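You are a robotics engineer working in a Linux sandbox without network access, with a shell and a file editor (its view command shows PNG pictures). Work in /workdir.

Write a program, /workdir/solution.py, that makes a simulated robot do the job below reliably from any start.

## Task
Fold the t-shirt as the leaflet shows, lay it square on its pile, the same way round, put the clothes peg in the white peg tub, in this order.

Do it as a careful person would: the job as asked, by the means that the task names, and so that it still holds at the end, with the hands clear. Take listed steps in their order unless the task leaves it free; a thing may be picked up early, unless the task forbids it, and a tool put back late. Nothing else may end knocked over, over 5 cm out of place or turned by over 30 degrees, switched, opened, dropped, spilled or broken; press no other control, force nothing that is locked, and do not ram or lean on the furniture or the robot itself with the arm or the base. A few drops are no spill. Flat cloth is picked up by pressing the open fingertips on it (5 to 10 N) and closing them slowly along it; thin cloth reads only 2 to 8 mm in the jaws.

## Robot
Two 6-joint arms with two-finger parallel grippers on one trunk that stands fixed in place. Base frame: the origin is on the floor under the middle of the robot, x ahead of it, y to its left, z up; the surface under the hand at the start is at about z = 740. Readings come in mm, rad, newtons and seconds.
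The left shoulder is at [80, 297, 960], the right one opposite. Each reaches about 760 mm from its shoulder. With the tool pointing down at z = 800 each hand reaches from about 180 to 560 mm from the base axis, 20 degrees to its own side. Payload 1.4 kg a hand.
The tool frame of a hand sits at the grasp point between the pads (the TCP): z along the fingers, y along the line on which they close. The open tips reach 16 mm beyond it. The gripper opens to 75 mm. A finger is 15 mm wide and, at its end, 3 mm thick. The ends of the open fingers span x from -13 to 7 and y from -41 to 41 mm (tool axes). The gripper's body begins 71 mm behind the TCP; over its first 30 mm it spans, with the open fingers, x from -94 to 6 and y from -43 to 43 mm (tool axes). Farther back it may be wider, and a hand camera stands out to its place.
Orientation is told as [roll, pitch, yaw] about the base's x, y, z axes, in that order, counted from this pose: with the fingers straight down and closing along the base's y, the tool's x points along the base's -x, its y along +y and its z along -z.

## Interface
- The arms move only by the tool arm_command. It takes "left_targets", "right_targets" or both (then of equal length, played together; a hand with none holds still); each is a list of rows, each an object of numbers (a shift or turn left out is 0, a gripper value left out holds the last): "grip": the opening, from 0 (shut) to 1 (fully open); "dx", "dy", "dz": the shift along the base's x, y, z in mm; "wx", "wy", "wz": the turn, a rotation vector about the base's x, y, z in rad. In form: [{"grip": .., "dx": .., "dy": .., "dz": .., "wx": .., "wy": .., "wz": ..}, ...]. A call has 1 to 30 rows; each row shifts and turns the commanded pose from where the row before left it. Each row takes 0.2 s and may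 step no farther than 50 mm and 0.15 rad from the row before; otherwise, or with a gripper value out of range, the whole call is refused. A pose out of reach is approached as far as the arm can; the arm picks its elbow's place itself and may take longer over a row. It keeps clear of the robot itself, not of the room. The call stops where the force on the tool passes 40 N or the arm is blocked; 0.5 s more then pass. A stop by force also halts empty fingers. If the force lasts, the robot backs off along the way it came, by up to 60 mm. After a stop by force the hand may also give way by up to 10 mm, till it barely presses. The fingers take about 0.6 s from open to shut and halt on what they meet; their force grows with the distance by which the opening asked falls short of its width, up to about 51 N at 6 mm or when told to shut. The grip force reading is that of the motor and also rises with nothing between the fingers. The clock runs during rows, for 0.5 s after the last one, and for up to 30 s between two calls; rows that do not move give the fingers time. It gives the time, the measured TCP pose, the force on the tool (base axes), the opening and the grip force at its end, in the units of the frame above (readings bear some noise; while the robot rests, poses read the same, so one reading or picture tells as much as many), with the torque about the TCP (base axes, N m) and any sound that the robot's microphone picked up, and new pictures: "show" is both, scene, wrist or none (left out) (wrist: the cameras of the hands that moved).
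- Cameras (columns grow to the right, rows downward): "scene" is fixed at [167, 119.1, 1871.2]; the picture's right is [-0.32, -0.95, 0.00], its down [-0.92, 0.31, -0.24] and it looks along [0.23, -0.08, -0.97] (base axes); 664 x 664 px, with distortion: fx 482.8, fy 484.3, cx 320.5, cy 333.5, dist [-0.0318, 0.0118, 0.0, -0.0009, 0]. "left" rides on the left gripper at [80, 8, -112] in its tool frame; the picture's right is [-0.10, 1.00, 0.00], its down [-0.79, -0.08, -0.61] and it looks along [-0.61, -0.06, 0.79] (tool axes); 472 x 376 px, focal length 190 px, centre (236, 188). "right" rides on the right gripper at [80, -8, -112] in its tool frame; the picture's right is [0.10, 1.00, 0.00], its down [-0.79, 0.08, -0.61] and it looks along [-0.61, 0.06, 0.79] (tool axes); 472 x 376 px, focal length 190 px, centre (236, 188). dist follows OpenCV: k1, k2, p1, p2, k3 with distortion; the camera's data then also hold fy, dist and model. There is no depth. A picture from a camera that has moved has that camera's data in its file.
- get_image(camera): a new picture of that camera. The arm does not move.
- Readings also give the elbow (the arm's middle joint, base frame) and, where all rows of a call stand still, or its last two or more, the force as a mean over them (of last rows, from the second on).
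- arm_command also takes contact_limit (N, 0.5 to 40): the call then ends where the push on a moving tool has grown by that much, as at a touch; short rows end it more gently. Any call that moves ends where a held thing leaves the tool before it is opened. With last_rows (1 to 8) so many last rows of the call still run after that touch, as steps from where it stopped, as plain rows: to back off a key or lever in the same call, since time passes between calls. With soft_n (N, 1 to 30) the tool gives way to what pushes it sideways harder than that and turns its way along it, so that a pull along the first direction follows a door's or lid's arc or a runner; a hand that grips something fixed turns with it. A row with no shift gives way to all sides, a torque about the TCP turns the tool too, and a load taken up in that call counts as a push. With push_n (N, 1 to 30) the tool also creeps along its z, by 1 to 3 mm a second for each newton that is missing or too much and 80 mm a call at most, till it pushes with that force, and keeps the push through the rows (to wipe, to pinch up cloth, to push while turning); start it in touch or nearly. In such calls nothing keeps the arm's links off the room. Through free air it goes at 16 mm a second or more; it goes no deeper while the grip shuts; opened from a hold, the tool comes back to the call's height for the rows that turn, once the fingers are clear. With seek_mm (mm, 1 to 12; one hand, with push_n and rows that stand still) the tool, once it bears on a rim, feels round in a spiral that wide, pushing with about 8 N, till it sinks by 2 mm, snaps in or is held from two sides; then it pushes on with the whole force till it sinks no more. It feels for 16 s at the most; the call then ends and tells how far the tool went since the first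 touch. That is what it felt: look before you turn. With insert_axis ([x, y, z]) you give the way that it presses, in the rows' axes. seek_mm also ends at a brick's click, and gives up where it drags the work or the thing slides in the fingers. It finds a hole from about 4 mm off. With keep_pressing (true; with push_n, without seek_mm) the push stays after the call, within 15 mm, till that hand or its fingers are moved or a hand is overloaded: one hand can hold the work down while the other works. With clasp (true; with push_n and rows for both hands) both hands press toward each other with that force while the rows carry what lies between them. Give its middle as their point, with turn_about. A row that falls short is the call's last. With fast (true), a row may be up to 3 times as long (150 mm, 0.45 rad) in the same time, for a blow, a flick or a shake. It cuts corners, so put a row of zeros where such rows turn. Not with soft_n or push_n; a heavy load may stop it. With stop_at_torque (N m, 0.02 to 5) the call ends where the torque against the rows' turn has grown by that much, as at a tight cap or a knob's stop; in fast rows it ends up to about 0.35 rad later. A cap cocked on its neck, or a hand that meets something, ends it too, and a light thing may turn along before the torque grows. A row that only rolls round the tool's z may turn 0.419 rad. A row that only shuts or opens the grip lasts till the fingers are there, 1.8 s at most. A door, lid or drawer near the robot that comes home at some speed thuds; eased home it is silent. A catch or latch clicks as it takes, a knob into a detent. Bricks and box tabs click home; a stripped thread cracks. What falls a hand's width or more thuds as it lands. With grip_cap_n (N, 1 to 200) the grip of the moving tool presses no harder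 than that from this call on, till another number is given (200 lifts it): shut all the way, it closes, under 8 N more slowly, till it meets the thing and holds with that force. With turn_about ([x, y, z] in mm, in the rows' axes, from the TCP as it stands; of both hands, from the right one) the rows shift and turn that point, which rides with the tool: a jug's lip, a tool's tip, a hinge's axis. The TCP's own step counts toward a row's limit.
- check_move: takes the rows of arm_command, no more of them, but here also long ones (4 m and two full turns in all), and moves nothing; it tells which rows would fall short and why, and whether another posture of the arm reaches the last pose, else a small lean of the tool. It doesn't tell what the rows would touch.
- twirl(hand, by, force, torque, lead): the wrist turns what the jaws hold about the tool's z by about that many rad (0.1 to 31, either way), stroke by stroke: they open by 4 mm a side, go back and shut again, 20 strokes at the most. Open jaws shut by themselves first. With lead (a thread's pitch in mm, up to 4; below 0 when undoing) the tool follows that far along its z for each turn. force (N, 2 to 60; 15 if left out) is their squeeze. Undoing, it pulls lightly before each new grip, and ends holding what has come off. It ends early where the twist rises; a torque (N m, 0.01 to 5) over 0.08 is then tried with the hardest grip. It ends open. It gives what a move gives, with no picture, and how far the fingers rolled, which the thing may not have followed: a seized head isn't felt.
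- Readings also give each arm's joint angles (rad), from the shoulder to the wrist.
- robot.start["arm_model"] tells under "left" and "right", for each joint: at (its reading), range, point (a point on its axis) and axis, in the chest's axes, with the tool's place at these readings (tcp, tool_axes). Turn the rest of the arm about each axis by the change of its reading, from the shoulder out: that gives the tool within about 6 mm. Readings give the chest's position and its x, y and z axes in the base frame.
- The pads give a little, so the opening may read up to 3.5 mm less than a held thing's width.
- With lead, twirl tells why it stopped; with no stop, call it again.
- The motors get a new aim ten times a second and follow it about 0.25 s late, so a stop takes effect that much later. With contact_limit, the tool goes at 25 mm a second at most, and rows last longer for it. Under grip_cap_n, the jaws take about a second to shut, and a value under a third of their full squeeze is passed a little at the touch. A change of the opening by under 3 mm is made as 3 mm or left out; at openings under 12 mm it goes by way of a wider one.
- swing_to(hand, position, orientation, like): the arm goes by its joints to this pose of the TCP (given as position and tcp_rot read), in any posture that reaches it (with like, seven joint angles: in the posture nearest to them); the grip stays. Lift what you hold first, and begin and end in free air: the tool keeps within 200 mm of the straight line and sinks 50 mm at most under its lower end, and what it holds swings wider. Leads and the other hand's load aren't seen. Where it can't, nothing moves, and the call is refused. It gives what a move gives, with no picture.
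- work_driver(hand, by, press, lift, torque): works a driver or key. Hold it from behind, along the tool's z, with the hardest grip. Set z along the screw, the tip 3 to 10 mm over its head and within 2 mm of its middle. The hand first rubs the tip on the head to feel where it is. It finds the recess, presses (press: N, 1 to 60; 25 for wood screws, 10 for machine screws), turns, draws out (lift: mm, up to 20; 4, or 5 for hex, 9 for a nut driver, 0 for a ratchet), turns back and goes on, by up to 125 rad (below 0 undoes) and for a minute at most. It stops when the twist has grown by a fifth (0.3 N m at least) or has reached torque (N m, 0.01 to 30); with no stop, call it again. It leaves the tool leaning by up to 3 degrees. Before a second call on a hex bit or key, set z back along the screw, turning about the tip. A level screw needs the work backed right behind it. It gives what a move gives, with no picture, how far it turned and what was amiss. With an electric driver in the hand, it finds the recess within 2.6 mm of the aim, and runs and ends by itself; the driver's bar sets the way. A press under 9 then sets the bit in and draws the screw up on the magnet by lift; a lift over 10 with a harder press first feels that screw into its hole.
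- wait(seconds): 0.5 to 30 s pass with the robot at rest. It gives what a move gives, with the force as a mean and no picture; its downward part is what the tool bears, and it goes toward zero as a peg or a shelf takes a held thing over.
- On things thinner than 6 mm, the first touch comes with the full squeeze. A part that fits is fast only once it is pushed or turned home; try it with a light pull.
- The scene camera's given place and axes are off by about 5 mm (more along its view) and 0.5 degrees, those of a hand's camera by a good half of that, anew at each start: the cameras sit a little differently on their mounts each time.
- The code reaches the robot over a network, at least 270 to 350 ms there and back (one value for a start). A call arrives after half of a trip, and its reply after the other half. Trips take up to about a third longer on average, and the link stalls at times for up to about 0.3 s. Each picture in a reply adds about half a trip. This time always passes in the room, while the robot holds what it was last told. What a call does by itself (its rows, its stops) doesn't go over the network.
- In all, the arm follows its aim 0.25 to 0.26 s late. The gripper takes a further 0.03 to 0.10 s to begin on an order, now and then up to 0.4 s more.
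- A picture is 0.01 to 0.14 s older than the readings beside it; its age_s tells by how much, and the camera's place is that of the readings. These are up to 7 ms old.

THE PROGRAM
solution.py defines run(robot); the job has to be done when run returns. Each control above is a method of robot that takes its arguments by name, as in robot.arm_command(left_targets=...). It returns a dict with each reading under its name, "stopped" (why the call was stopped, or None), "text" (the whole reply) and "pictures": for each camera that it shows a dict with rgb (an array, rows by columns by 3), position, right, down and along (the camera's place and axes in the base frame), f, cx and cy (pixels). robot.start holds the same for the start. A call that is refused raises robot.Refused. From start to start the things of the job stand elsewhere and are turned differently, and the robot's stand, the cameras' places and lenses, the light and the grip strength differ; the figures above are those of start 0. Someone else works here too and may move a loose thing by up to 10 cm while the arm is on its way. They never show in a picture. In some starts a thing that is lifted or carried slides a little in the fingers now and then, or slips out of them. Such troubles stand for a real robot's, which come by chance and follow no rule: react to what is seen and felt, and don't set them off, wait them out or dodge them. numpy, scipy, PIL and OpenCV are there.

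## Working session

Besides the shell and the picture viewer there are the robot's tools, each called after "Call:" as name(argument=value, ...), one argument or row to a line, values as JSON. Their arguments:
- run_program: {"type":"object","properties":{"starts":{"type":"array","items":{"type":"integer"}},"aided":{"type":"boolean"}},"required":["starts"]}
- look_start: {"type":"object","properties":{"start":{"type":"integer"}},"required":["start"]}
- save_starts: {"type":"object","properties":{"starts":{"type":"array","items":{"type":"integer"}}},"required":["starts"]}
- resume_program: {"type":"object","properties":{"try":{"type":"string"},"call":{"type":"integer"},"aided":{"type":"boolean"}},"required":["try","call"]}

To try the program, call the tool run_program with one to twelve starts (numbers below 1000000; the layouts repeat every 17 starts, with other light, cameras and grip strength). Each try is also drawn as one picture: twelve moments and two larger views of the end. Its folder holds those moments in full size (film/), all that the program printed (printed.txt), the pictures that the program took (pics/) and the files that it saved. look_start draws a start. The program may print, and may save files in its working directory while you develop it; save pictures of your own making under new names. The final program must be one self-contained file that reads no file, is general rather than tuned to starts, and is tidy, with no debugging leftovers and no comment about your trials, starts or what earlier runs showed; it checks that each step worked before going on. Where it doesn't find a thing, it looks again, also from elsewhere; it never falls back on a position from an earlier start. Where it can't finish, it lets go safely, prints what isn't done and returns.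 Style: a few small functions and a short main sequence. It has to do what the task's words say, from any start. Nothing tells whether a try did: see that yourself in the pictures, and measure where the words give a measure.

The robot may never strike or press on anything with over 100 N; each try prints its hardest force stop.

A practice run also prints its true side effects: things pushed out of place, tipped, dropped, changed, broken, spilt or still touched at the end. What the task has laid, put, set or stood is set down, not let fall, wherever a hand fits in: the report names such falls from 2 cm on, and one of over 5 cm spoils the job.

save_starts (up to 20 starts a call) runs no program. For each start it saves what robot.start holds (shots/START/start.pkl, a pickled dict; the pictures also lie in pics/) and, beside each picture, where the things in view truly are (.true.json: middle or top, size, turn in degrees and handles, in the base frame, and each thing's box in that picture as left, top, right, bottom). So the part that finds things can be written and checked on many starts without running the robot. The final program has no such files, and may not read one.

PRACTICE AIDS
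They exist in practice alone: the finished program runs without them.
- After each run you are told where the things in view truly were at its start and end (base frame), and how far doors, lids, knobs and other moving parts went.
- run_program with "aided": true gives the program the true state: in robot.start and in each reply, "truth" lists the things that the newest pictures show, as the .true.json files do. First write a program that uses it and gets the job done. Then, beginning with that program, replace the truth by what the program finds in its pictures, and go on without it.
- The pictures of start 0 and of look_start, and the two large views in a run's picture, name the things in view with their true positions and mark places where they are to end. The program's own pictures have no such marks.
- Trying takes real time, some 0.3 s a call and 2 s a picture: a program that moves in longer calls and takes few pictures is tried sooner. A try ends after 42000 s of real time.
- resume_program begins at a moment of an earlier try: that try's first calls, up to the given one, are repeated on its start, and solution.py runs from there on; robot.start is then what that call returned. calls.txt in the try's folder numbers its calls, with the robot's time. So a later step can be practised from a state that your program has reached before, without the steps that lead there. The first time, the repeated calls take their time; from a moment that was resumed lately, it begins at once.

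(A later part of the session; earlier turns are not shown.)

```bash
cd /workdir; wc -l src/*.py; cat src/a_core.py
```

```text
  485 src/a_core.py
  170 src/b_cloth.py
  291 src/c_shirt.py
  145 src/d_peg.py
   42 src/e_main.py
 1133 total
"""Fold the t-shirt as the leaflet shows, lay it on its pile, put the clothes peg in its tub.

Lengths are in mm, in the base frame.  A place on the flat shirt is (u, v): u from the hem toward
the collar, v from the middle toward the robot's left.
"""
from collections import namedtuple

import cv2
import numpy as np
from scipy.spatial import cKDTree
from scipy.spatial.transform import Rotation

TABLE = 740.0
CLOTH = TABLE + 2
PILE = TABLE + 41
UP = np.array([0.0, 0.0, 1.0])

HALF_SHIRT = np.array([(0, 0), (0, 182), (293, 183), (277, 219), (376, 281), (386, 271), (444, 174),
                       (454, 153), (482, 79), (489, 66), (499, 57), (490, 45), (484, 29), (481, 0)], float)
SHIRT = np.r_[HALF_SHIRT, HALF_SHIRT[-2::-1] * [1, -1]]
SLEEVE = np.r_[HALF_SHIRT[2:6], [(420, 214)]]
NECK = np.r_[[(474, 100)], SHIRT[8:19], [(474, -100)]]
WIDTH = 195.0                                              # of the shirt with its sides in
PILE_SIZE = np.array([222.0, 201.0])
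PILE_PRINT = np.array([-40.0, 3.0])                        # place of the print on the pile
LAID_PRINT = -22.0                                         # its u on the shirt that lies square on top
NEAREST = 194.0                                            # x to which the fingertips may come over the pile
UPRIGHT = {'left': 208, 'right': 228}                      # x to which an upright hand can come there
FOLD_TILT = {'left': -8, 'right': 40}
HANDOVER = (410, 10)                                       # where the peg changes hands

JOINTS = [0, 1, 3, 4, 5, 6]
# How far each joint trails its order, going backward and going forward.
LAG = np.radians([[-0.4, -1.4, -0.85, -0.8, -0.75, -0.85], [0.4, 1.25, 0.6, 0.75, 0.7, 0.8]])
STIFFNESS = np.array([80.0, 80, 80, 40, 10, 10])           # N m per rad
# Spread of what the readings get wrong: joint angles, arm base, tool, camera mount.
ARM_SPREAD = np.r_[np.radians([0.6, 1, 1.5, 3, 1.5, 2.5]), [12] * 3, [5] * 3, [0.006] * 3]
SCENE_SPREAD = np.r_[[8] * 3, [0.01] * 3]

Goal = namedtuple('Goal', 'tip axes grip push', defaults=(None, None, None, 0.0))


class Trouble(Exception):
    """A step that did not work and could not be put right."""


# ---------------------------------------------------------------- geometry

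def turn(vector):
    return Rotation.from_rotvec(vector).as_matrix()


def turn_between(axes, wanted):
    return Rotation.from_matrix(wanted @ axes.T).as_rotvec()


def hand_axes(heading, tilt, lean=0.0):
    """Tool axes for a heading about z, with the fingers tilted toward it and leaned to its left, in degrees."""
    return Rotation.from_euler('ZXY', [heading, lean, -tilt], degrees=True).as_matrix() * [-1, 1, -1]


def unit(degrees):
    return np.array([np.cos(np.radians(degrees)), np.sin(np.radians(degrees))])


def bearing(vector):
    return np.degrees(np.arctan2(vector[1], vector[0]))


def at(place, height):
    return np.array([place[0], place[1], height], float)


class Frame:
    """A place and a heading on the table."""

    def __init__(self, origin, heading):
        self.origin, self.heading = np.array(origin[:2], float), heading
        self.axes = np.array([unit(heading), unit(heading + 90)])

    def world(self, local):
        return self.origin + np.asarray(local, float) @ self.axes

    def local(self, world):
        return (np.asarray(world, float)[..., :2] - self.origin) @ self.axes.T


# ---------------------------------------------------------------- arms

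class Arm:
    """Kinematics of one arm, with its reading errors and joint friction made up for."""

    def __init__(self, name, start):
        model, chest = start['arm_model'][name], np.array(start['chest position'])
        self.name, self.side = name, 1 if name == 'left' else -1
        self.zero = np.array(model['at'])[JOINTS]
        self.low, self.high = np.array(model['range'])[JOINTS].T + [[0.07], [-0.07]]
        self.low[[2, 4]], self.high[[2, 4]] = (0.4, 0.35), (2.9, 2.8)
        self.points = np.array(model['point'])[JOINTS] + chest
        self.hinges = np.array(model['axis'])[JOINTS]
        self.hinges /= np.linalg.norm(self.hinges, axis=1)[:, None]
        self.tcp = np.array(model['tcp']) + chest
        self.tool = Rotation.from_matrix(np.array(model['tool_axes']).T).as_matrix()
        self.base = self.points[0, :2]
        self.error = np.zeros(len(ARM_SPREAD))
        self.grip = 1.0
        self.read(start)
        self.restart(False)

    def chain(self, q):
        """The TCP and tool axes as they would be read, and each joint's point and axis."""
        axes, shift, points, hinges = np.eye(3), np.zeros(3), [], []
        for point, hinge, step in zip(self.points, self.hinges, turn(self.hinges * (q - self.zero)[:, None])):
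            points.append(axes @ point + shift)
            hinges.append(axes @ hinge)
            shift, axes = shift + axes @ (point - step @ point), axes @ step
        return axes @ self.tcp + shift, axes @ self.tool, np.array(points), np.array(hinges)

    def true_pose(self, q):
        """Where the lowest point between the fingertips truly is, the tool axes, and their Jacobian."""
        tcp, axes, points, hinges = self.chain(q + self.error[:6])
        tip = tcp + axes @ (self.error[9:12] + [-3 - 7 * np.tanh(6 * axes[2, 0]), 0, 16])
        return tip + self.error[6:9], axes, np.r_[np.cross(hinges, tip - points).T, hinges.T]

    def solve(self, tip, axes, q):
        """Joint angles near q for a true pose, and by how much they miss it."""
        weight = np.array([1, 1, 1, 25, 25, 25.0])
        for _ in range(25):
            now, now_axes, jacobian = self.true_pose(q)
            miss, jacobian = weight * np.r_[tip - now, turn_between(now_axes, axes)], weight[:, None] * jacobian
            for _ in range(3):
                step = np.linalg.solve(jacobian.T @ jacobian + 30 * np.eye(6), jacobian.T @ miss)
                jacobian[:, ((q <= self.low) & (step < 0)) | ((q >= self.high) & (step > 0))] = 0
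            if np.abs(step).max() < 3e-4:
                break
            q = np.clip(q + step / max(1, np.abs(step).max() / 0.4), self.low, self.high)
        return q, np.linalg.norm(miss)

    def posture(self, tip, axes):
        """Joint angles for a true pose, wherever the arm is now, and by how much they miss it."""
        q = np.array([-self.side * np.radians(bearing(tip[:2] - self.base)), 0.8, 1.3, 0.9, 1.57, 0])
        q, _ = self.solve(tip, hand_axes(bearing(tip[:2] - self.base), 20), q)
        first = self.true_pose(q)[1]
        q, _ = self.solve(tip, Rotation.align_vectors([axes[:, 2]], [first[:, 2]])[0].as_matrix() @ first, q)
        return self.solve(tip, axes, q)

    def reaches(self, tip, axes, bend=0.8):
        """Whether the arm takes that pose with its elbow still well bent."""
        q, miss = self.posture(tip, axes)
        return miss < 0.25 and q[2] > bend

    def tilt_for(self, tips, heading, least=0, most=45):
        """The smallest tilt with which the arm reaches all these places."""
        return next((tilt for tilt in np.arange(least, most, 4)
                     if all(self.reaches(tip, hand_axes(heading, tilt)) for tip in tips)), most)

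    def read(self, reply):
        self.q = np.array(reply[self.name + '_joint angles'])[JOINTS]
        self.width = reply[self.name + '_gripper_width']
        self.squeeze = reply[self.name + '_gripper_force']
        self.tip, self.axes, _ = self.true_pose(self.q)

    def holds(self, least):
        """Whether the jaws press on something at least that thick."""
        return self.width > least and self.squeeze > 3.5

    def lead(self):
        return self.lag.mean(0) + self.slack * (self.lag[1] - self.lag[0]) / 2

    def restart(self, leading):
        """Go on from the measured pose, which the order either leads as usual or has been set to."""
        self.lag, self.slack = LAG, self.slack if leading else np.zeros(6)
        self.order, self.aim = self.q + leading * self.lead(), self.q
        self.goal = Goal(self.tip, self.axes, self.grip)

    def next_order(self, goal):
        """The joint order that brings the tool to the goal and presses it down with the goal's push."""
        q, _ = self.solve(goal.tip, goal.axes, self.aim)
        if goal.push:
            q = q - self.true_pose(q)[2][2] * goal.push / 1000 / STIFFNESS
        self.slack = np.clip(self.slack + (q - self.aim) / 0.003, -1, 1)
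        self.aim, self.goal = q, goal
        return q + self.lead()

    def learn(self):
        """At rest in free air, what is left between aim and reading goes into the next order."""
        if self.miss() > 25:                               # more than friction: the robot holds another order
            self.lag, self.order, self.aim = LAG, self.q + self.lead(), self.q
        left, edge = self.aim - self.q, np.abs(self.slack) > 0.99
        share = np.where(np.array([[-1], [1]]) * self.slack > 0, 1.0, 0.5)
        self.lag = np.clip(self.lag + edge * share * left, LAG - 0.03, LAG + 0.03)
        self.lag[1] = np.maximum(self.lag[1], self.lag[0] + 0.004)
        self.slack = np.clip(2 * (self.order - self.q - self.lag.mean(0)) / (self.lag[1] - self.lag[0]), -1, 1)
        self.aim = self.q

    def fits_rows(self, orders):
        poses = [self.chain(q)[:2] for q in orders]
        return all(np.linalg.norm(b[0] - a[0]) < 49 and np.linalg.norm(turn_between(a[1], b[1])) < 0.148
                   for a, b in zip(poses, poses[1:]))

    def miss(self):
        return np.linalg.norm(self.tip - self.goal.tip)


def between(first, last, share):
    """The goal part of the way between two goals."""
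    return Goal(first.tip + share * (last.tip - first.tip), turn(share * turn_between(first.axes, last.axes)) @ first.axes,
                first.grip + share * (last.grip - first.grip), first.push + share * (last.push - first.push))


def filled(goal, before):
    return Goal(*(old if new is None else new for new, old in zip(goal, before)))


class Body:
    """Both arms and the cameras."""

    def __init__(self, robot):
        self.robot = robot
        self.left, self.right = self.arms = Arm('left', robot.start), Arm('right', robot.start)
        self.scene_error = np.zeros(6)
        self.reply = robot.start

    def plan(self, ways, step):
        """Joint orders and grips for each arm, in steps that one row can take."""
        orders = {arm: [(arm.order, arm.grip)] for arm in ways}
        for goals in zip(*ways.values()):
            legs = {arm: (arm.goal, filled(goal, arm.goal)) for arm, goal in zip(ways, goals)}
            count = max(max(np.linalg.norm(b.tip - a.tip), 320 * np.linalg.norm(turn_between(a.axes, b.axes)))
                        for a, b in legs.values()) / step
            for share in np.linspace(0, 1, max(1, int(np.ceil(count))) + 1)[1:]:
                ends = {arm: arm.next_order(between(*leg, share)) for arm, leg in legs.items()}
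                parts = next(parts for parts in range(1, 200) if all(
                    arm.fits_rows(np.linspace(orders[arm][-1][0], end, parts + 1)) for arm, end in ends.items()))
                for arm, end in ends.items():
                    orders[arm] += [(q, arm.goal.grip) for q in np.linspace(orders[arm][-1][0], end, parts + 1)[1:]]
        return orders

    def move(self, ways, step=36.0, show='none', settle=False, **options):
        """Lead the arms through their goals together; tells whether they went all the way."""
        orders = self.plan({arm: way + [Goal()] * 2 * settle for arm, way in ways.items()}, step)
        total = len(next(iter(orders.values()))) - 1
        for first in range(0, total, 30):
            rows = {arm.name + '_targets': rows_for(arm, orders[arm][first:first + 31]) for arm in ways}
            self.reply = self.robot.arm_command(**rows, show=show if first + 30 >= total else 'none', **options)
            for arm in self.arms:
                arm.read(self.reply)
            for arm in ways:
                arm.order, arm.grip = orders[arm][min(first + 30, total)]
            if self.reply['stopped'] or 'out of reach' in self.reply['text']:
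                for arm in ways:
                    arm.restart(not self.reply['stopped'])
                return False
        for arm in ways if settle else ():
            arm.learn()
        return True

    def travel(self, goals, clear=TABLE + 130, **options):
        """Lift the hands clear of the table, then swing them to their goals by the joints."""
        lifted = {arm: at(arm.goal.tip, max(arm.goal.tip[2], clear)) for arm in goals}
        ends = {arm: np.array([arm.solve(lifted[arm], arm.goal.axes, arm.aim)[0], arm.posture(goal.tip, goal.axes)[0]])
                for arm, goal in goals.items()}
        count = 1 + int(max(np.abs(last - first).max() for first, last in ends.values()) / 0.5)
        ways = {}
        for arm, goal in goals.items():
            poses = [arm.true_pose(q) for q in np.linspace(*ends[arm], count + 1)[1:-1]]
            ways[arm] = [Goal(lifted[arm])] + [Goal(at(tip, max(tip[2], clear)), axes) for tip, axes, _ in poses] + [goal]
        return self.move(ways, step=44, **options)

    def nearer(self, place):
        return self.left if place[1] > -20 else self.right

    def views(self):
        """The newest pictures."""
        arms = {arm.name: arm for arm in self.arms}
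        return [View(self, picture, arms.get(name)) for name, picture in self.reply['pictures'].items()]


def rows_for(arm, orders):
    poses = [arm.chain(q)[:2] for q, _ in orders]
    names = 'dx', 'dy', 'dz', 'wx', 'wy', 'wz', 'grip'
    return [dict(zip(names, map(float, [*(b[0] - a[0]), *turn_between(a[1], b[1]), np.clip(grip, 0, 1)])))
            for a, b, (_, grip) in zip(poses, poses[1:], orders[1:])]


# ---------------------------------------------------------------- pictures

class View:
    """One picture, with the place of its camera corrected by the present calibration."""

    def __init__(self, body, picture, arm):
        self.body, self.arm, self.q = body, arm, None if arm is None else arm.q
        self.rgb = cv2.GaussianBlur(np.asarray(picture['rgb'], np.float32), (0, 0), 0.7)
        self.lens = np.array([[picture['f'], 0, picture['cx']], [0, picture.get('fy', picture['f']), picture['cy']], [0, 0, 1.0]])
        self.distortion = np.array(picture.get('dist', np.zeros(5)), float)
        self.told = np.array(picture['position'], float), np.array([picture[k] for k in ('right', 'down', 'along')], float).T
        self.locate()

    def locate(self):
        """Set the camera's place and axes, and how they would move with each calibration value."""
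        place, axes = self.told
        if self.arm is None:
            error = self.body.scene_error
            self.place, self.axes, self.moves = place + error[:3], turn(error[3:]) @ axes, np.eye(6)
            return
        error = self.arm.error
        told_tcp, told_tool = self.arm.chain(self.q)[:2]
        tcp, tool, points, hinges = self.arm.chain(self.q + error[:6])
        place = tcp + tool @ (error[9:12] + told_tool.T @ (place - told_tcp))
        self.place, self.axes = place + error[6:9], tool @ turn(error[12:]) @ told_tool.T @ axes
        none = np.zeros((3, 3))
        self.moves = np.block([[np.cross(hinges, place - points).T, np.eye(3), tool, none], [hinges.T, none, none, tool]])

    def rays(self, pixels):
        flat = cv2.undistortPoints(np.asarray(pixels, float).reshape(-1, 1, 2), self.lens, self.distortion).reshape(-1, 2)
        return np.c_[flat, np.ones(len(flat))] @ self.axes.T

    def ground(self, pixels, height):
        """Where the pixels lie if they are at that height."""
        rays = self.rays(pixels)
        return (self.place + rays * ((height - self.place[2]) / np.minimum(rays[:, 2:], -0.05)))[:, :2]

    def pixels(self, places):
        x, y, z = np.moveaxis((places - self.place) @ self.axes, -1, 0)
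        x, y = x / np.maximum(z, 1e-3), y / np.maximum(z, 1e-3)
        k1, k2, p1, p2, k3 = self.distortion
        r2 = np.minimum(x * x + y * y, 4)
        swell = 1 + r2 * (k1 + r2 * (k2 + r2 * k3))
        x, y = x * swell + 2 * p1 * x * y + p2 * (r2 + 2 * x * x), y * swell + p1 * (r2 + 2 * y * y) + 2 * p2 * x * y
        found = np.stack([self.lens[0, 0] * x + self.lens[0, 2], self.lens[1, 1] * y + self.lens[1, 2]], -1)
        return np.where((z > 1)[..., None], np.clip(found, -99, 9999), -99)

    def sample(self, image, places):
        """An image of this camera, read at a grid of places."""
        return cv2.remap(image.astype(np.float32), self.pixels(places).astype(np.float32), None, cv2.INTER_LINEAR)

    def blue(self):
        red, _, blue = np.moveaxis(self.rgb, -1, 0)
        return blue > 1.25 * red + 8

    def wood(self):
        red, green, blue = np.moveaxis(self.rgb, -1, 0)
        return (red > 1.2 * blue) & (green > 1.05 * blue) & (red > 58) & (green > 0.68 * red)

    def red(self):
        """Pixels of a red hue, be they dark or pink with glare."""
        red, green, blue = np.moveaxis(self.rgb, -1, 0)
        return (red > 1.3 * green + 8) & (green - blue < 0.22 * (red - blue))

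    def fiery(self):
        return self.red() | (self.rgb[..., 0] > 1.9 * self.rgb[..., 1] + 10)

    def cloth_votes(self):
        """1 for pixels of blue cloth, -1 for those of the table."""
        return 1.0 * self.blue() - self.wood()

    def print_votes(self):
        """1 for pixels that are paler than the cloth, -1 for those of plain cloth."""
        light, blue = self.rgb.sum(-1), self.blue()
        return 1.0 * (~blue & (light > 1.3 * np.median(np.r_[light[blue], 0]))) - blue

    def pale(self):
        """Pixels that are clearly paler than the table, whatever the cast of the light."""
        paleness = np.log((self.rgb[..., 2] + 5) / (self.rgb[..., 0] + 5))
        return (paleness > np.percentile(np.r_[paleness[self.wood()], 0], 18) + 0.17) & ~self.blue()

    def table(self):
        """Pixels of the table's own colour, and the glare into which that fades without an edge."""
        own = self.wood() & ~self.pale()
        light = np.log(cv2.GaussianBlur(self.rgb, (0, 0), 0.8) + 20)
        smooth = cv2.morphologyEx(light, cv2.MORPH_GRADIENT, np.ones((3, 3), np.uint8)).max(-1) < 0.07
        areas = cv2.connectedComponents(np.uint8(smooth), connectivity=4)[1]
        bare = smooth & (np.bincount(areas.ravel(), own.ravel() - 0.1) > 50)[areas]
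        return own | (cv2.morphologyEx(np.uint8(bare), cv2.MORPH_CLOSE, np.ones((5, 5), np.uint8)) > 0)

    def white(self):
        return self.pale() & ~self.table()

    def white_votes(self):
        """1 for plain white pixels, less near print, -1 for those of the table or of blue cloth, 0 for dark or red ones."""
        light, near = self.rgb.sum(-1), np.ones((7, 7), np.uint8)
        inked = cv2.dilate(np.uint8(light < 0.68 * cv2.morphologyEx(light, cv2.MORPH_CLOSE, near)), near)
        peg = cv2.dilate(np.uint8(self.red()), np.ones((11, 11), np.uint8))
        return np.where(self.white(), 1 - 1.5 * inked, -1) * (1 - peg) * (light > 0.42 * np.median(np.r_[light[self.wood()], 0]))

    def outline(self):
        """Pixels where blue cloth borders on the table, and for each a pixel just beyond the border."""
        warmth, near = self.rgb[..., 0] - self.rgb[..., 2], np.ones((5, 5), np.uint8)
        level = warmth - (cv2.dilate(warmth, near) + cv2.erode(warmth, near)) / 2
        table = np.uint8(self.table() & ~self.blue())
        shadow = cv2.dilate(table, np.ones((21, 21), np.uint8)) & (self.rgb[..., 0] > 1.3 * self.rgb[..., 2] + 3) & (self.rgb[..., 0] < 60)
        cloth = cv2.dilate(np.uint8(self.blue()), np.ones((11, 11), np.uint8)) & (warmth < -2)      # rounded edges look grey
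        border = (cv2.dilate(cloth, near) & cv2.dilate(table | shadow, np.ones((7, 7), np.uint8))) > 0
        border[:3] = border[-3:] = border[:, :3] = border[:, -3:] = False
        found = []
        for step in (1, 0), (0, 1):
            beside = np.roll(level, (-step[1], -step[0]), (0, 1))
            rows, columns = np.nonzero(border & (level * beside < 0))
            share = level[rows, columns] / (level - beside)[rows, columns]
            found.append(np.c_[columns, rows] + share[:, None] * step)
        found = np.vstack(found)
        slopes = np.stack(np.gradient(cv2.GaussianBlur(warmth, (0, 0), 1.2))[::-1], -1)[tuple(found.round().astype(int).T[::-1])]
        return found, found + slopes / (np.linalg.norm(slopes, axis=1, keepdims=True) + 1e-6)

    def on_ground(self, pixels, beyond, height):
        """Outline pixels as places at that height, with their outward normals."""
        places = self.ground(pixels, height)
        along = self.ground(pixels + (beyond - pixels) @ [[0, 1], [-1, 0]], height) - places
        normals = along @ [[0, 1], [-1, 0]]
        return places, normals / (np.linalg.norm(normals, axis=1, keepdims=True) + 1e-9)


def grid(xs, ys, height):
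    return np.stack(np.meshgrid(xs, ys, [float(height)], indexing='ij'), -1)[:, :, 0]


def border_points(polygon):
    """Points every mm along a polygon that runs clockwise, with their outward normals."""
    points, normals = [], []
    for a, b in zip(polygon, polygon[1:]):
        count = int(np.linalg.norm(b - a))
        points.append(np.linspace(a, b, count, endpoint=False))
        normals.append(np.tile(unit(bearing(b - a) + 90), (count, 1)))
    return np.vstack(points), np.vstack(normals)


def box(length, width):
    return np.array([(-1, -1), (-1, 1), (1, 1), (1, -1)]) * [length / 2, width / 2]


def spot(views, votes, polygon, headings, xs, ys, heights=(CLOTH,), cell=5.0):
    """The frame in which a shape has most votes within it and fewest around it, and its score from -1 to 1."""
    reach = cell * int(np.abs(polygon).max() * 1.3 / cell + 4)
    xs, ys = np.arange(xs[0] - reach, xs[1] + reach, cell), np.arange(ys[0] - reach, ys[1] + reach, cell)
    maps = [np.min([view.sample(votes(view), grid(xs, ys, height)) for height in heights], axis=0) for view in views]
    tally = sum(maps) / np.maximum(sum(np.abs(one) for one in maps), 1)
    best = []
    for heading in headings:
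        shape = np.zeros((int(2 * reach / cell) + 1,) * 2, np.uint8)
        cv2.fillPoly(shape, [(Frame((reach, reach), heading).world(polygon)[:, ::-1] / cell).round().astype(np.int32)], 1)
        ring = cv2.dilate(shape, np.ones((int(30 / cell) | 1,) * 2, np.uint8)) - shape
        score = cv2.matchTemplate(tally, np.float32(0.65 * shape / shape.sum() - 0.35 * ring / ring.sum()), cv2.TM_CCORR)
        row, column = np.unravel_index(score.argmax(), score.shape)
        best.append((score.max(), xs[row] + reach, ys[column] + reach, heading))
    score, x, y, heading = max(best)
    return Frame((x, y), heading), score


def calibrate(body, views, shirt, reaches):
    """Fit the arms' and cameras' errors and the shirt's place, so that all pictures show its outline there."""
    points, normals = border_points(SHIRT)
    outlines = [[part[::max(1, len(part) // 600)] for part in view.outline()] for view in views]
    slots = {body.left: slice(3, 18), body.right: slice(18, 33), None: slice(33, 39)}
    spread = np.r_[100, 100, 0.2, ARM_SPREAD, ARM_SPREAD, SCENE_SPREAD]
    for reach in reaches:
        tree = cKDTree(np.c_[points, 3 * reach * normals])
        values = np.r_[0, 0, 0, body.left.error, body.right.error, body.scene_error]
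        matrix, vector, matched = np.diag(spread ** -2), -values / spread ** 2, []
        for view, (pixels, beyond) in zip(views, outlines):
            view.locate()
            if not len(pixels):
                matched.append(0)
                continue
            places, facing = view.on_ground(pixels, beyond, CLOTH)
            far, nearest = tree.query(np.c_[shirt.local(places), 3 * reach * facing @ shirt.axes.T])
            normal, lever = normals[nearest] @ shirt.axes, points[nearest] @ shirt.axes
            sight = np.c_[places, np.full(len(places), CLOTH)] - view.place
            pull = np.c_[normal, -(normal * sight[:, :2]).sum(1) / sight[:, 2]]
            rows = np.zeros((len(places), len(values)))
            rows[:, :3] = -np.c_[normal, lever[:, 0] * normal[:, 1] - lever[:, 1] * normal[:, 0]]
            rows[:, slots[view.arm]] = np.c_[pull, np.cross(sight, pull)] @ view.moves
            blur = np.linalg.norm(sight, axis=1) * np.linalg.norm(pull, axis=1) / view.lens[0, 0]
            weight = (1 + (far / reach) ** 2) ** -2 / (4 * blur ** 2 + reach ** 2)
            matrix += rows.T @ (rows * weight[:, None])
            vector -= rows.T @ (weight * ((places - shirt.origin - lever) * normal).sum(1))
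            matched.append(int((far < 4).sum()))
        values += np.linalg.solve(matrix, vector)
        shirt = Frame(shirt.origin + values[:2], shirt.heading + np.degrees(values[2]))
        body.left.error, body.right.error, body.scene_error = (values[slot] for slot in slots.values())
    for view in views:
        view.locate()
    for arm in body.arms:
        arm.tip, arm.axes, _ = arm.true_pose(arm.q)
        arm.goal = Goal(arm.tip, arm.axes, arm.grip)
    return shirt, matched
```

```bash
cd /workdir; cat src/b_cloth.py
```

```text
# ---------------------------------------------------------------- looking

def rest_goal(arm):
    return Goal(np.array([250.0, arm.side * 470, 1000]), hand_axes(arm.side * 25, 0), 1.0)


def put_aside(body, *arms):
    goals = {arm: rest_goal(arm) for arm in arms if np.linalg.norm(arm.tip - rest_goal(arm).tip) > 30}
    if goals:
        body.travel(goals, TABLE + 160)


def take_turn(body, place):
    """The hand that is nearer to a place, with the other one out of its way."""
    arm = body.nearer(place)
    put_aside(body, *(other for other in body.arms if other is not arm))
    return arm


def look(body, spots):
    """Pictures from the hands' cameras.  spots gives each hand a place for its tips, a heading and the least tilt."""
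    body.travel({arm: Goal(tip, hand_axes(heading, arm.tilt_for([tip], heading, tilt)), float(arm.grip > 0))
                 for arm, (tip, heading, tilt) in spots.items()}, show='wrist', settle=True)
    return body.views()


def look_at(body, frame, u, v=135, height=210, tilt=-8, heading=0):
    """Pictures from both hands, held on either side of a frame's middle line."""
    return look(body, {arm: (at(frame.world((u, arm.side * v)), TABLE + height), arm.side * heading, tilt) for arm in body.arms})


def look_down(body, place, height=250):
    """A picture from the nearer hand, held over a place."""
    arm = take_turn(body, place)
    return look(body, {arm: (at(place, TABLE + height), bearing(place - arm.base) / 2, -8)})


def short_of(body, place):
    """Where the nearer hand has a place in the middle of its picture."""
    way = place - body.nearer(place).base
    return place - np.clip(np.linalg.norm(way) - 150, 50, 125) * unit(bearing(way))


def search(body, what, find, places):
    """Look down on one place after another, till find makes the thing out in the picture."""
    for place in places:
        found = find(look_down(body, np.array(place, float)))
        if found is not None:
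            return found
    raise Trouble(what + ' was not found')


def survey(body):
    """Find the flat shirt and calibrate both arms on its outline."""
    views = body.views()
    for x in 300, 400, 230, None:
        shirt, score = spot(views, View.cloth_votes, SHIRT, (0, -8, 8), (110, 350), (-330, 330))
        if score > 0.5:
            break
        if x is None:
            raise Trouble('the flat t-shirt was not found')
        views += look_at(body, Frame((x, 0), 0), 0, 170, 300)
    shirt, _ = calibrate(body, views, shirt, [40, 30, 25, 20, 15, 10, 7, 5, 3])
    for place in (225, 160, 210, 10, -10), (160, 190, 160, 15, -60), (100, 180, 150, -25, 0), (280, 220, 200, -5, 20), (350, 150, 140, 30, -10):
        views += look_at(body, shirt, *place)
        shirt, matched = calibrate(body, views, shirt, [15, 10, 6, 4, 3, 2, 2])
    if sum(matched) < 1000:
        raise Trouble('the t-shirt does not lie flat')
    return shirt


def outline_of(views, thickness=0.0, level=CLOTH):
    """Places on the outline of cloth that thick with their outward normals, from steep enough lines of sight."""
    places, normals = [np.zeros((0, 2))], [np.zeros((0, 2))]
    for view in views:
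        pixels, beyond = view.outline()
        if len(pixels):
            found, facing = view.on_ground(pixels, beyond, level + thickness / 4)
            sight = (found - view.place[:2]) / (view.place[2] - level)
            hidden = thickness * np.maximum((sight * facing).sum(1), 0)
            keep = (np.linalg.norm(sight, axis=1) < 1.7) & (hidden < 10)
            places.append((found - facing * hidden[:, None])[keep])
            normals.append(facing[keep])
    return np.vstack(places), np.vstack(normals)


def refit(frame, polygon, outline, reaches=(35, 25, 18, 12, 8, 5, 3, 3)):
    """Shift and turn a frame till the polygon lies on the outline; also the share of it that was seen."""
    (points, normals), (places, facing) = border_points(polygon), outline
    if not len(places):
        return frame, 0.0
    middle = points.mean(0)
    for reach in reaches:
        tree = cKDTree(np.c_[places, 3 * reach * facing])
        lever, normal, pivot = (points - middle) @ frame.axes, normals @ frame.axes, frame.world(middle)
        far, nearest = tree.query(np.c_[pivot + lever, 3 * reach * normal])
        rows = np.c_[normal, lever[:, 0] * normal[:, 1] - lever[:, 1] * normal[:, 0]]
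        weighted = rows.T * (1 + (far / reach) ** 2) ** -2
        change = np.linalg.solve(weighted @ rows + np.diag([1, 1, 3e4]), weighted @ ((places[nearest] - pivot - lever) * normal).sum(1))
        heading = frame.heading + np.degrees(change[2])
        frame = Frame(Frame(pivot + change[:2], heading).world(-middle), heading)
    return frame, np.mean(cKDTree(places).query(frame.world(points))[0] < 5)


def fit_box(frame, size, outline):
    """The rectangle, near the given one, along which the outline runs: its frame in the middle, its size, and the share seen of its near end and sides."""
    size = np.array(size, float)
    for reach in 70, 45, 30, 20, 14, 14:
        places, facing = frame.local(outline[0]), outline[1] @ frame.axes.T
        sides, slopes, seen = np.outer(size / 2, [-1, 1]), [], []
        for axis, end in (0, 0), (0, 1), (1, 0), (1, 1):
            along, across = places[:, 1 - axis], places[:, axis]
            near = (facing[:, axis] * (2 * end - 1) > 0.75) & (np.abs(across - sides[axis, end]) < reach)
            bands = np.linspace(-0.44, 0.44, 9) * size[1 - axis]
            marks = np.array([((a + b) / 2, np.median(across[inside])) for a, b in zip(bands, bands[1:])
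                              if (inside := near & (along > a) & (along < b)).sum() > 3]).reshape(-1, 2)
            seen.append(len(marks) / 8)
            if len(marks) > 1:
                sides[axis, end] = np.median(marks[:, 1])
                slopes += [((2 * axis - 1) * (b[1] - a[1]) / (b[0] - a[0])) for i, a in enumerate(marks) for b in marks[i + 1:] if b[0] - a[0] > 70]
        frame = Frame(frame.world(sides.mean(1)), frame.heading + (np.degrees(np.median(slopes)) if slopes else 0))
        size = sides[:, 1] - sides[:, 0]
    return frame, size, min(seen[:1] + seen[2:])


# ---------------------------------------------------------------- handling cloth

def hover(body, aims, level):
    """Bring each hand to its goal from above, correcting on the way, till it is a finger's breadth over the level."""
    body.travel({arm: Goal(at(aim.tip, level + 100), aim.axes, aim.grip) for arm, aim in aims.items()}, level + 100)
    for height in 45, 32, 24, 18:
        body.move({arm: [Goal(at(aim.tip, level + height + lead), aim.axes) for lead in (18, 9, 0)[height < 40:]]
                   for arm, aim in aims.items()}, step=20, settle=True)
        if height < 40 and all(arm.miss() < 2.5 for arm in aims):
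            break


def pinch(body, spots, opening, thickness=2.0, push=7.0):
    """Pinch up cloth across its edge.  spots gives each hand a place for its inner finger, the way to the edge, and its axes."""
    def closing(arm, share, force):
        place, out, axes = spots[arm]
        return Goal(at(place + (1 - share) * opening / 2 * out, CLOTH + thickness / 6), axes, (1 - share) * opening / 75, force)

    hover(body, {arm: closing(arm, 0, 0) for arm in spots}, CLOTH + thickness / 2)
    done = 0
    for force in push, push - 2, push - 4:
        steps = [(done, 0), (done, force / 2), (done, force)] + [
            (share, force) for share in np.r_[np.linspace(done, 1, 1 + int((1 - done) * opening // 5)), 1, 1]]
        if body.move({arm: [closing(arm, *step) for step in steps] for arm in spots}, step=13):
            return
        done = np.clip(1 - max(arm.width for arm in spots) / opening, 0, 1)


def arch(arm, end, axes, peak, count=10):
    """Goals that carry what the hand holds over to the end, like a page."""
    first, last = Goal(arm.goal.tip, arm.goal.axes, 0.0), Goal(end, axes, 0.0)
    goals = [between(first, last, share) for share in np.linspace(0, 1, count + 1)[1:]]
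    rises = [peak * min(1, 2.4 * share, 2.4 * (1 - share)) for share in np.linspace(0, 1, count + 1)[1:]]
    return [Goal(first.tip + 8 * UP)] + [Goal(goal.tip + (rise + 6 * (rise > 0)) * UP, goal.axes) for goal, rise in zip(goals, rises)]


def let_go(body, ways, rake=25.0, opening=30.0, rise=12.0, pose=lambda arm, tip: Goal(tip)):
    """Open the fingers and draw each hand along its way and up, which unrolls the pinched edge."""
    steps = ((0, 0, 0), (opening / 4, 0, 0.5), (opening / 2, 1, 1), (opening / 2, 1, 1),
             ((opening + rake) / 2, rise / 3, 1), (opening / 2 + rake, rise, 1), (opening / 2 + rake, 80, 1))
    if not body.move({arm: [pose(arm, arm.goal.tip + at(ahead * way, up))._replace(grip=share * opening / 75) for ahead, up, share in steps]
                      for arm, way in ways.items()}):
        body.move({arm: [Goal(grip=opening / 75), Goal(arm.tip + 80 * UP)] for arm in ways})
```

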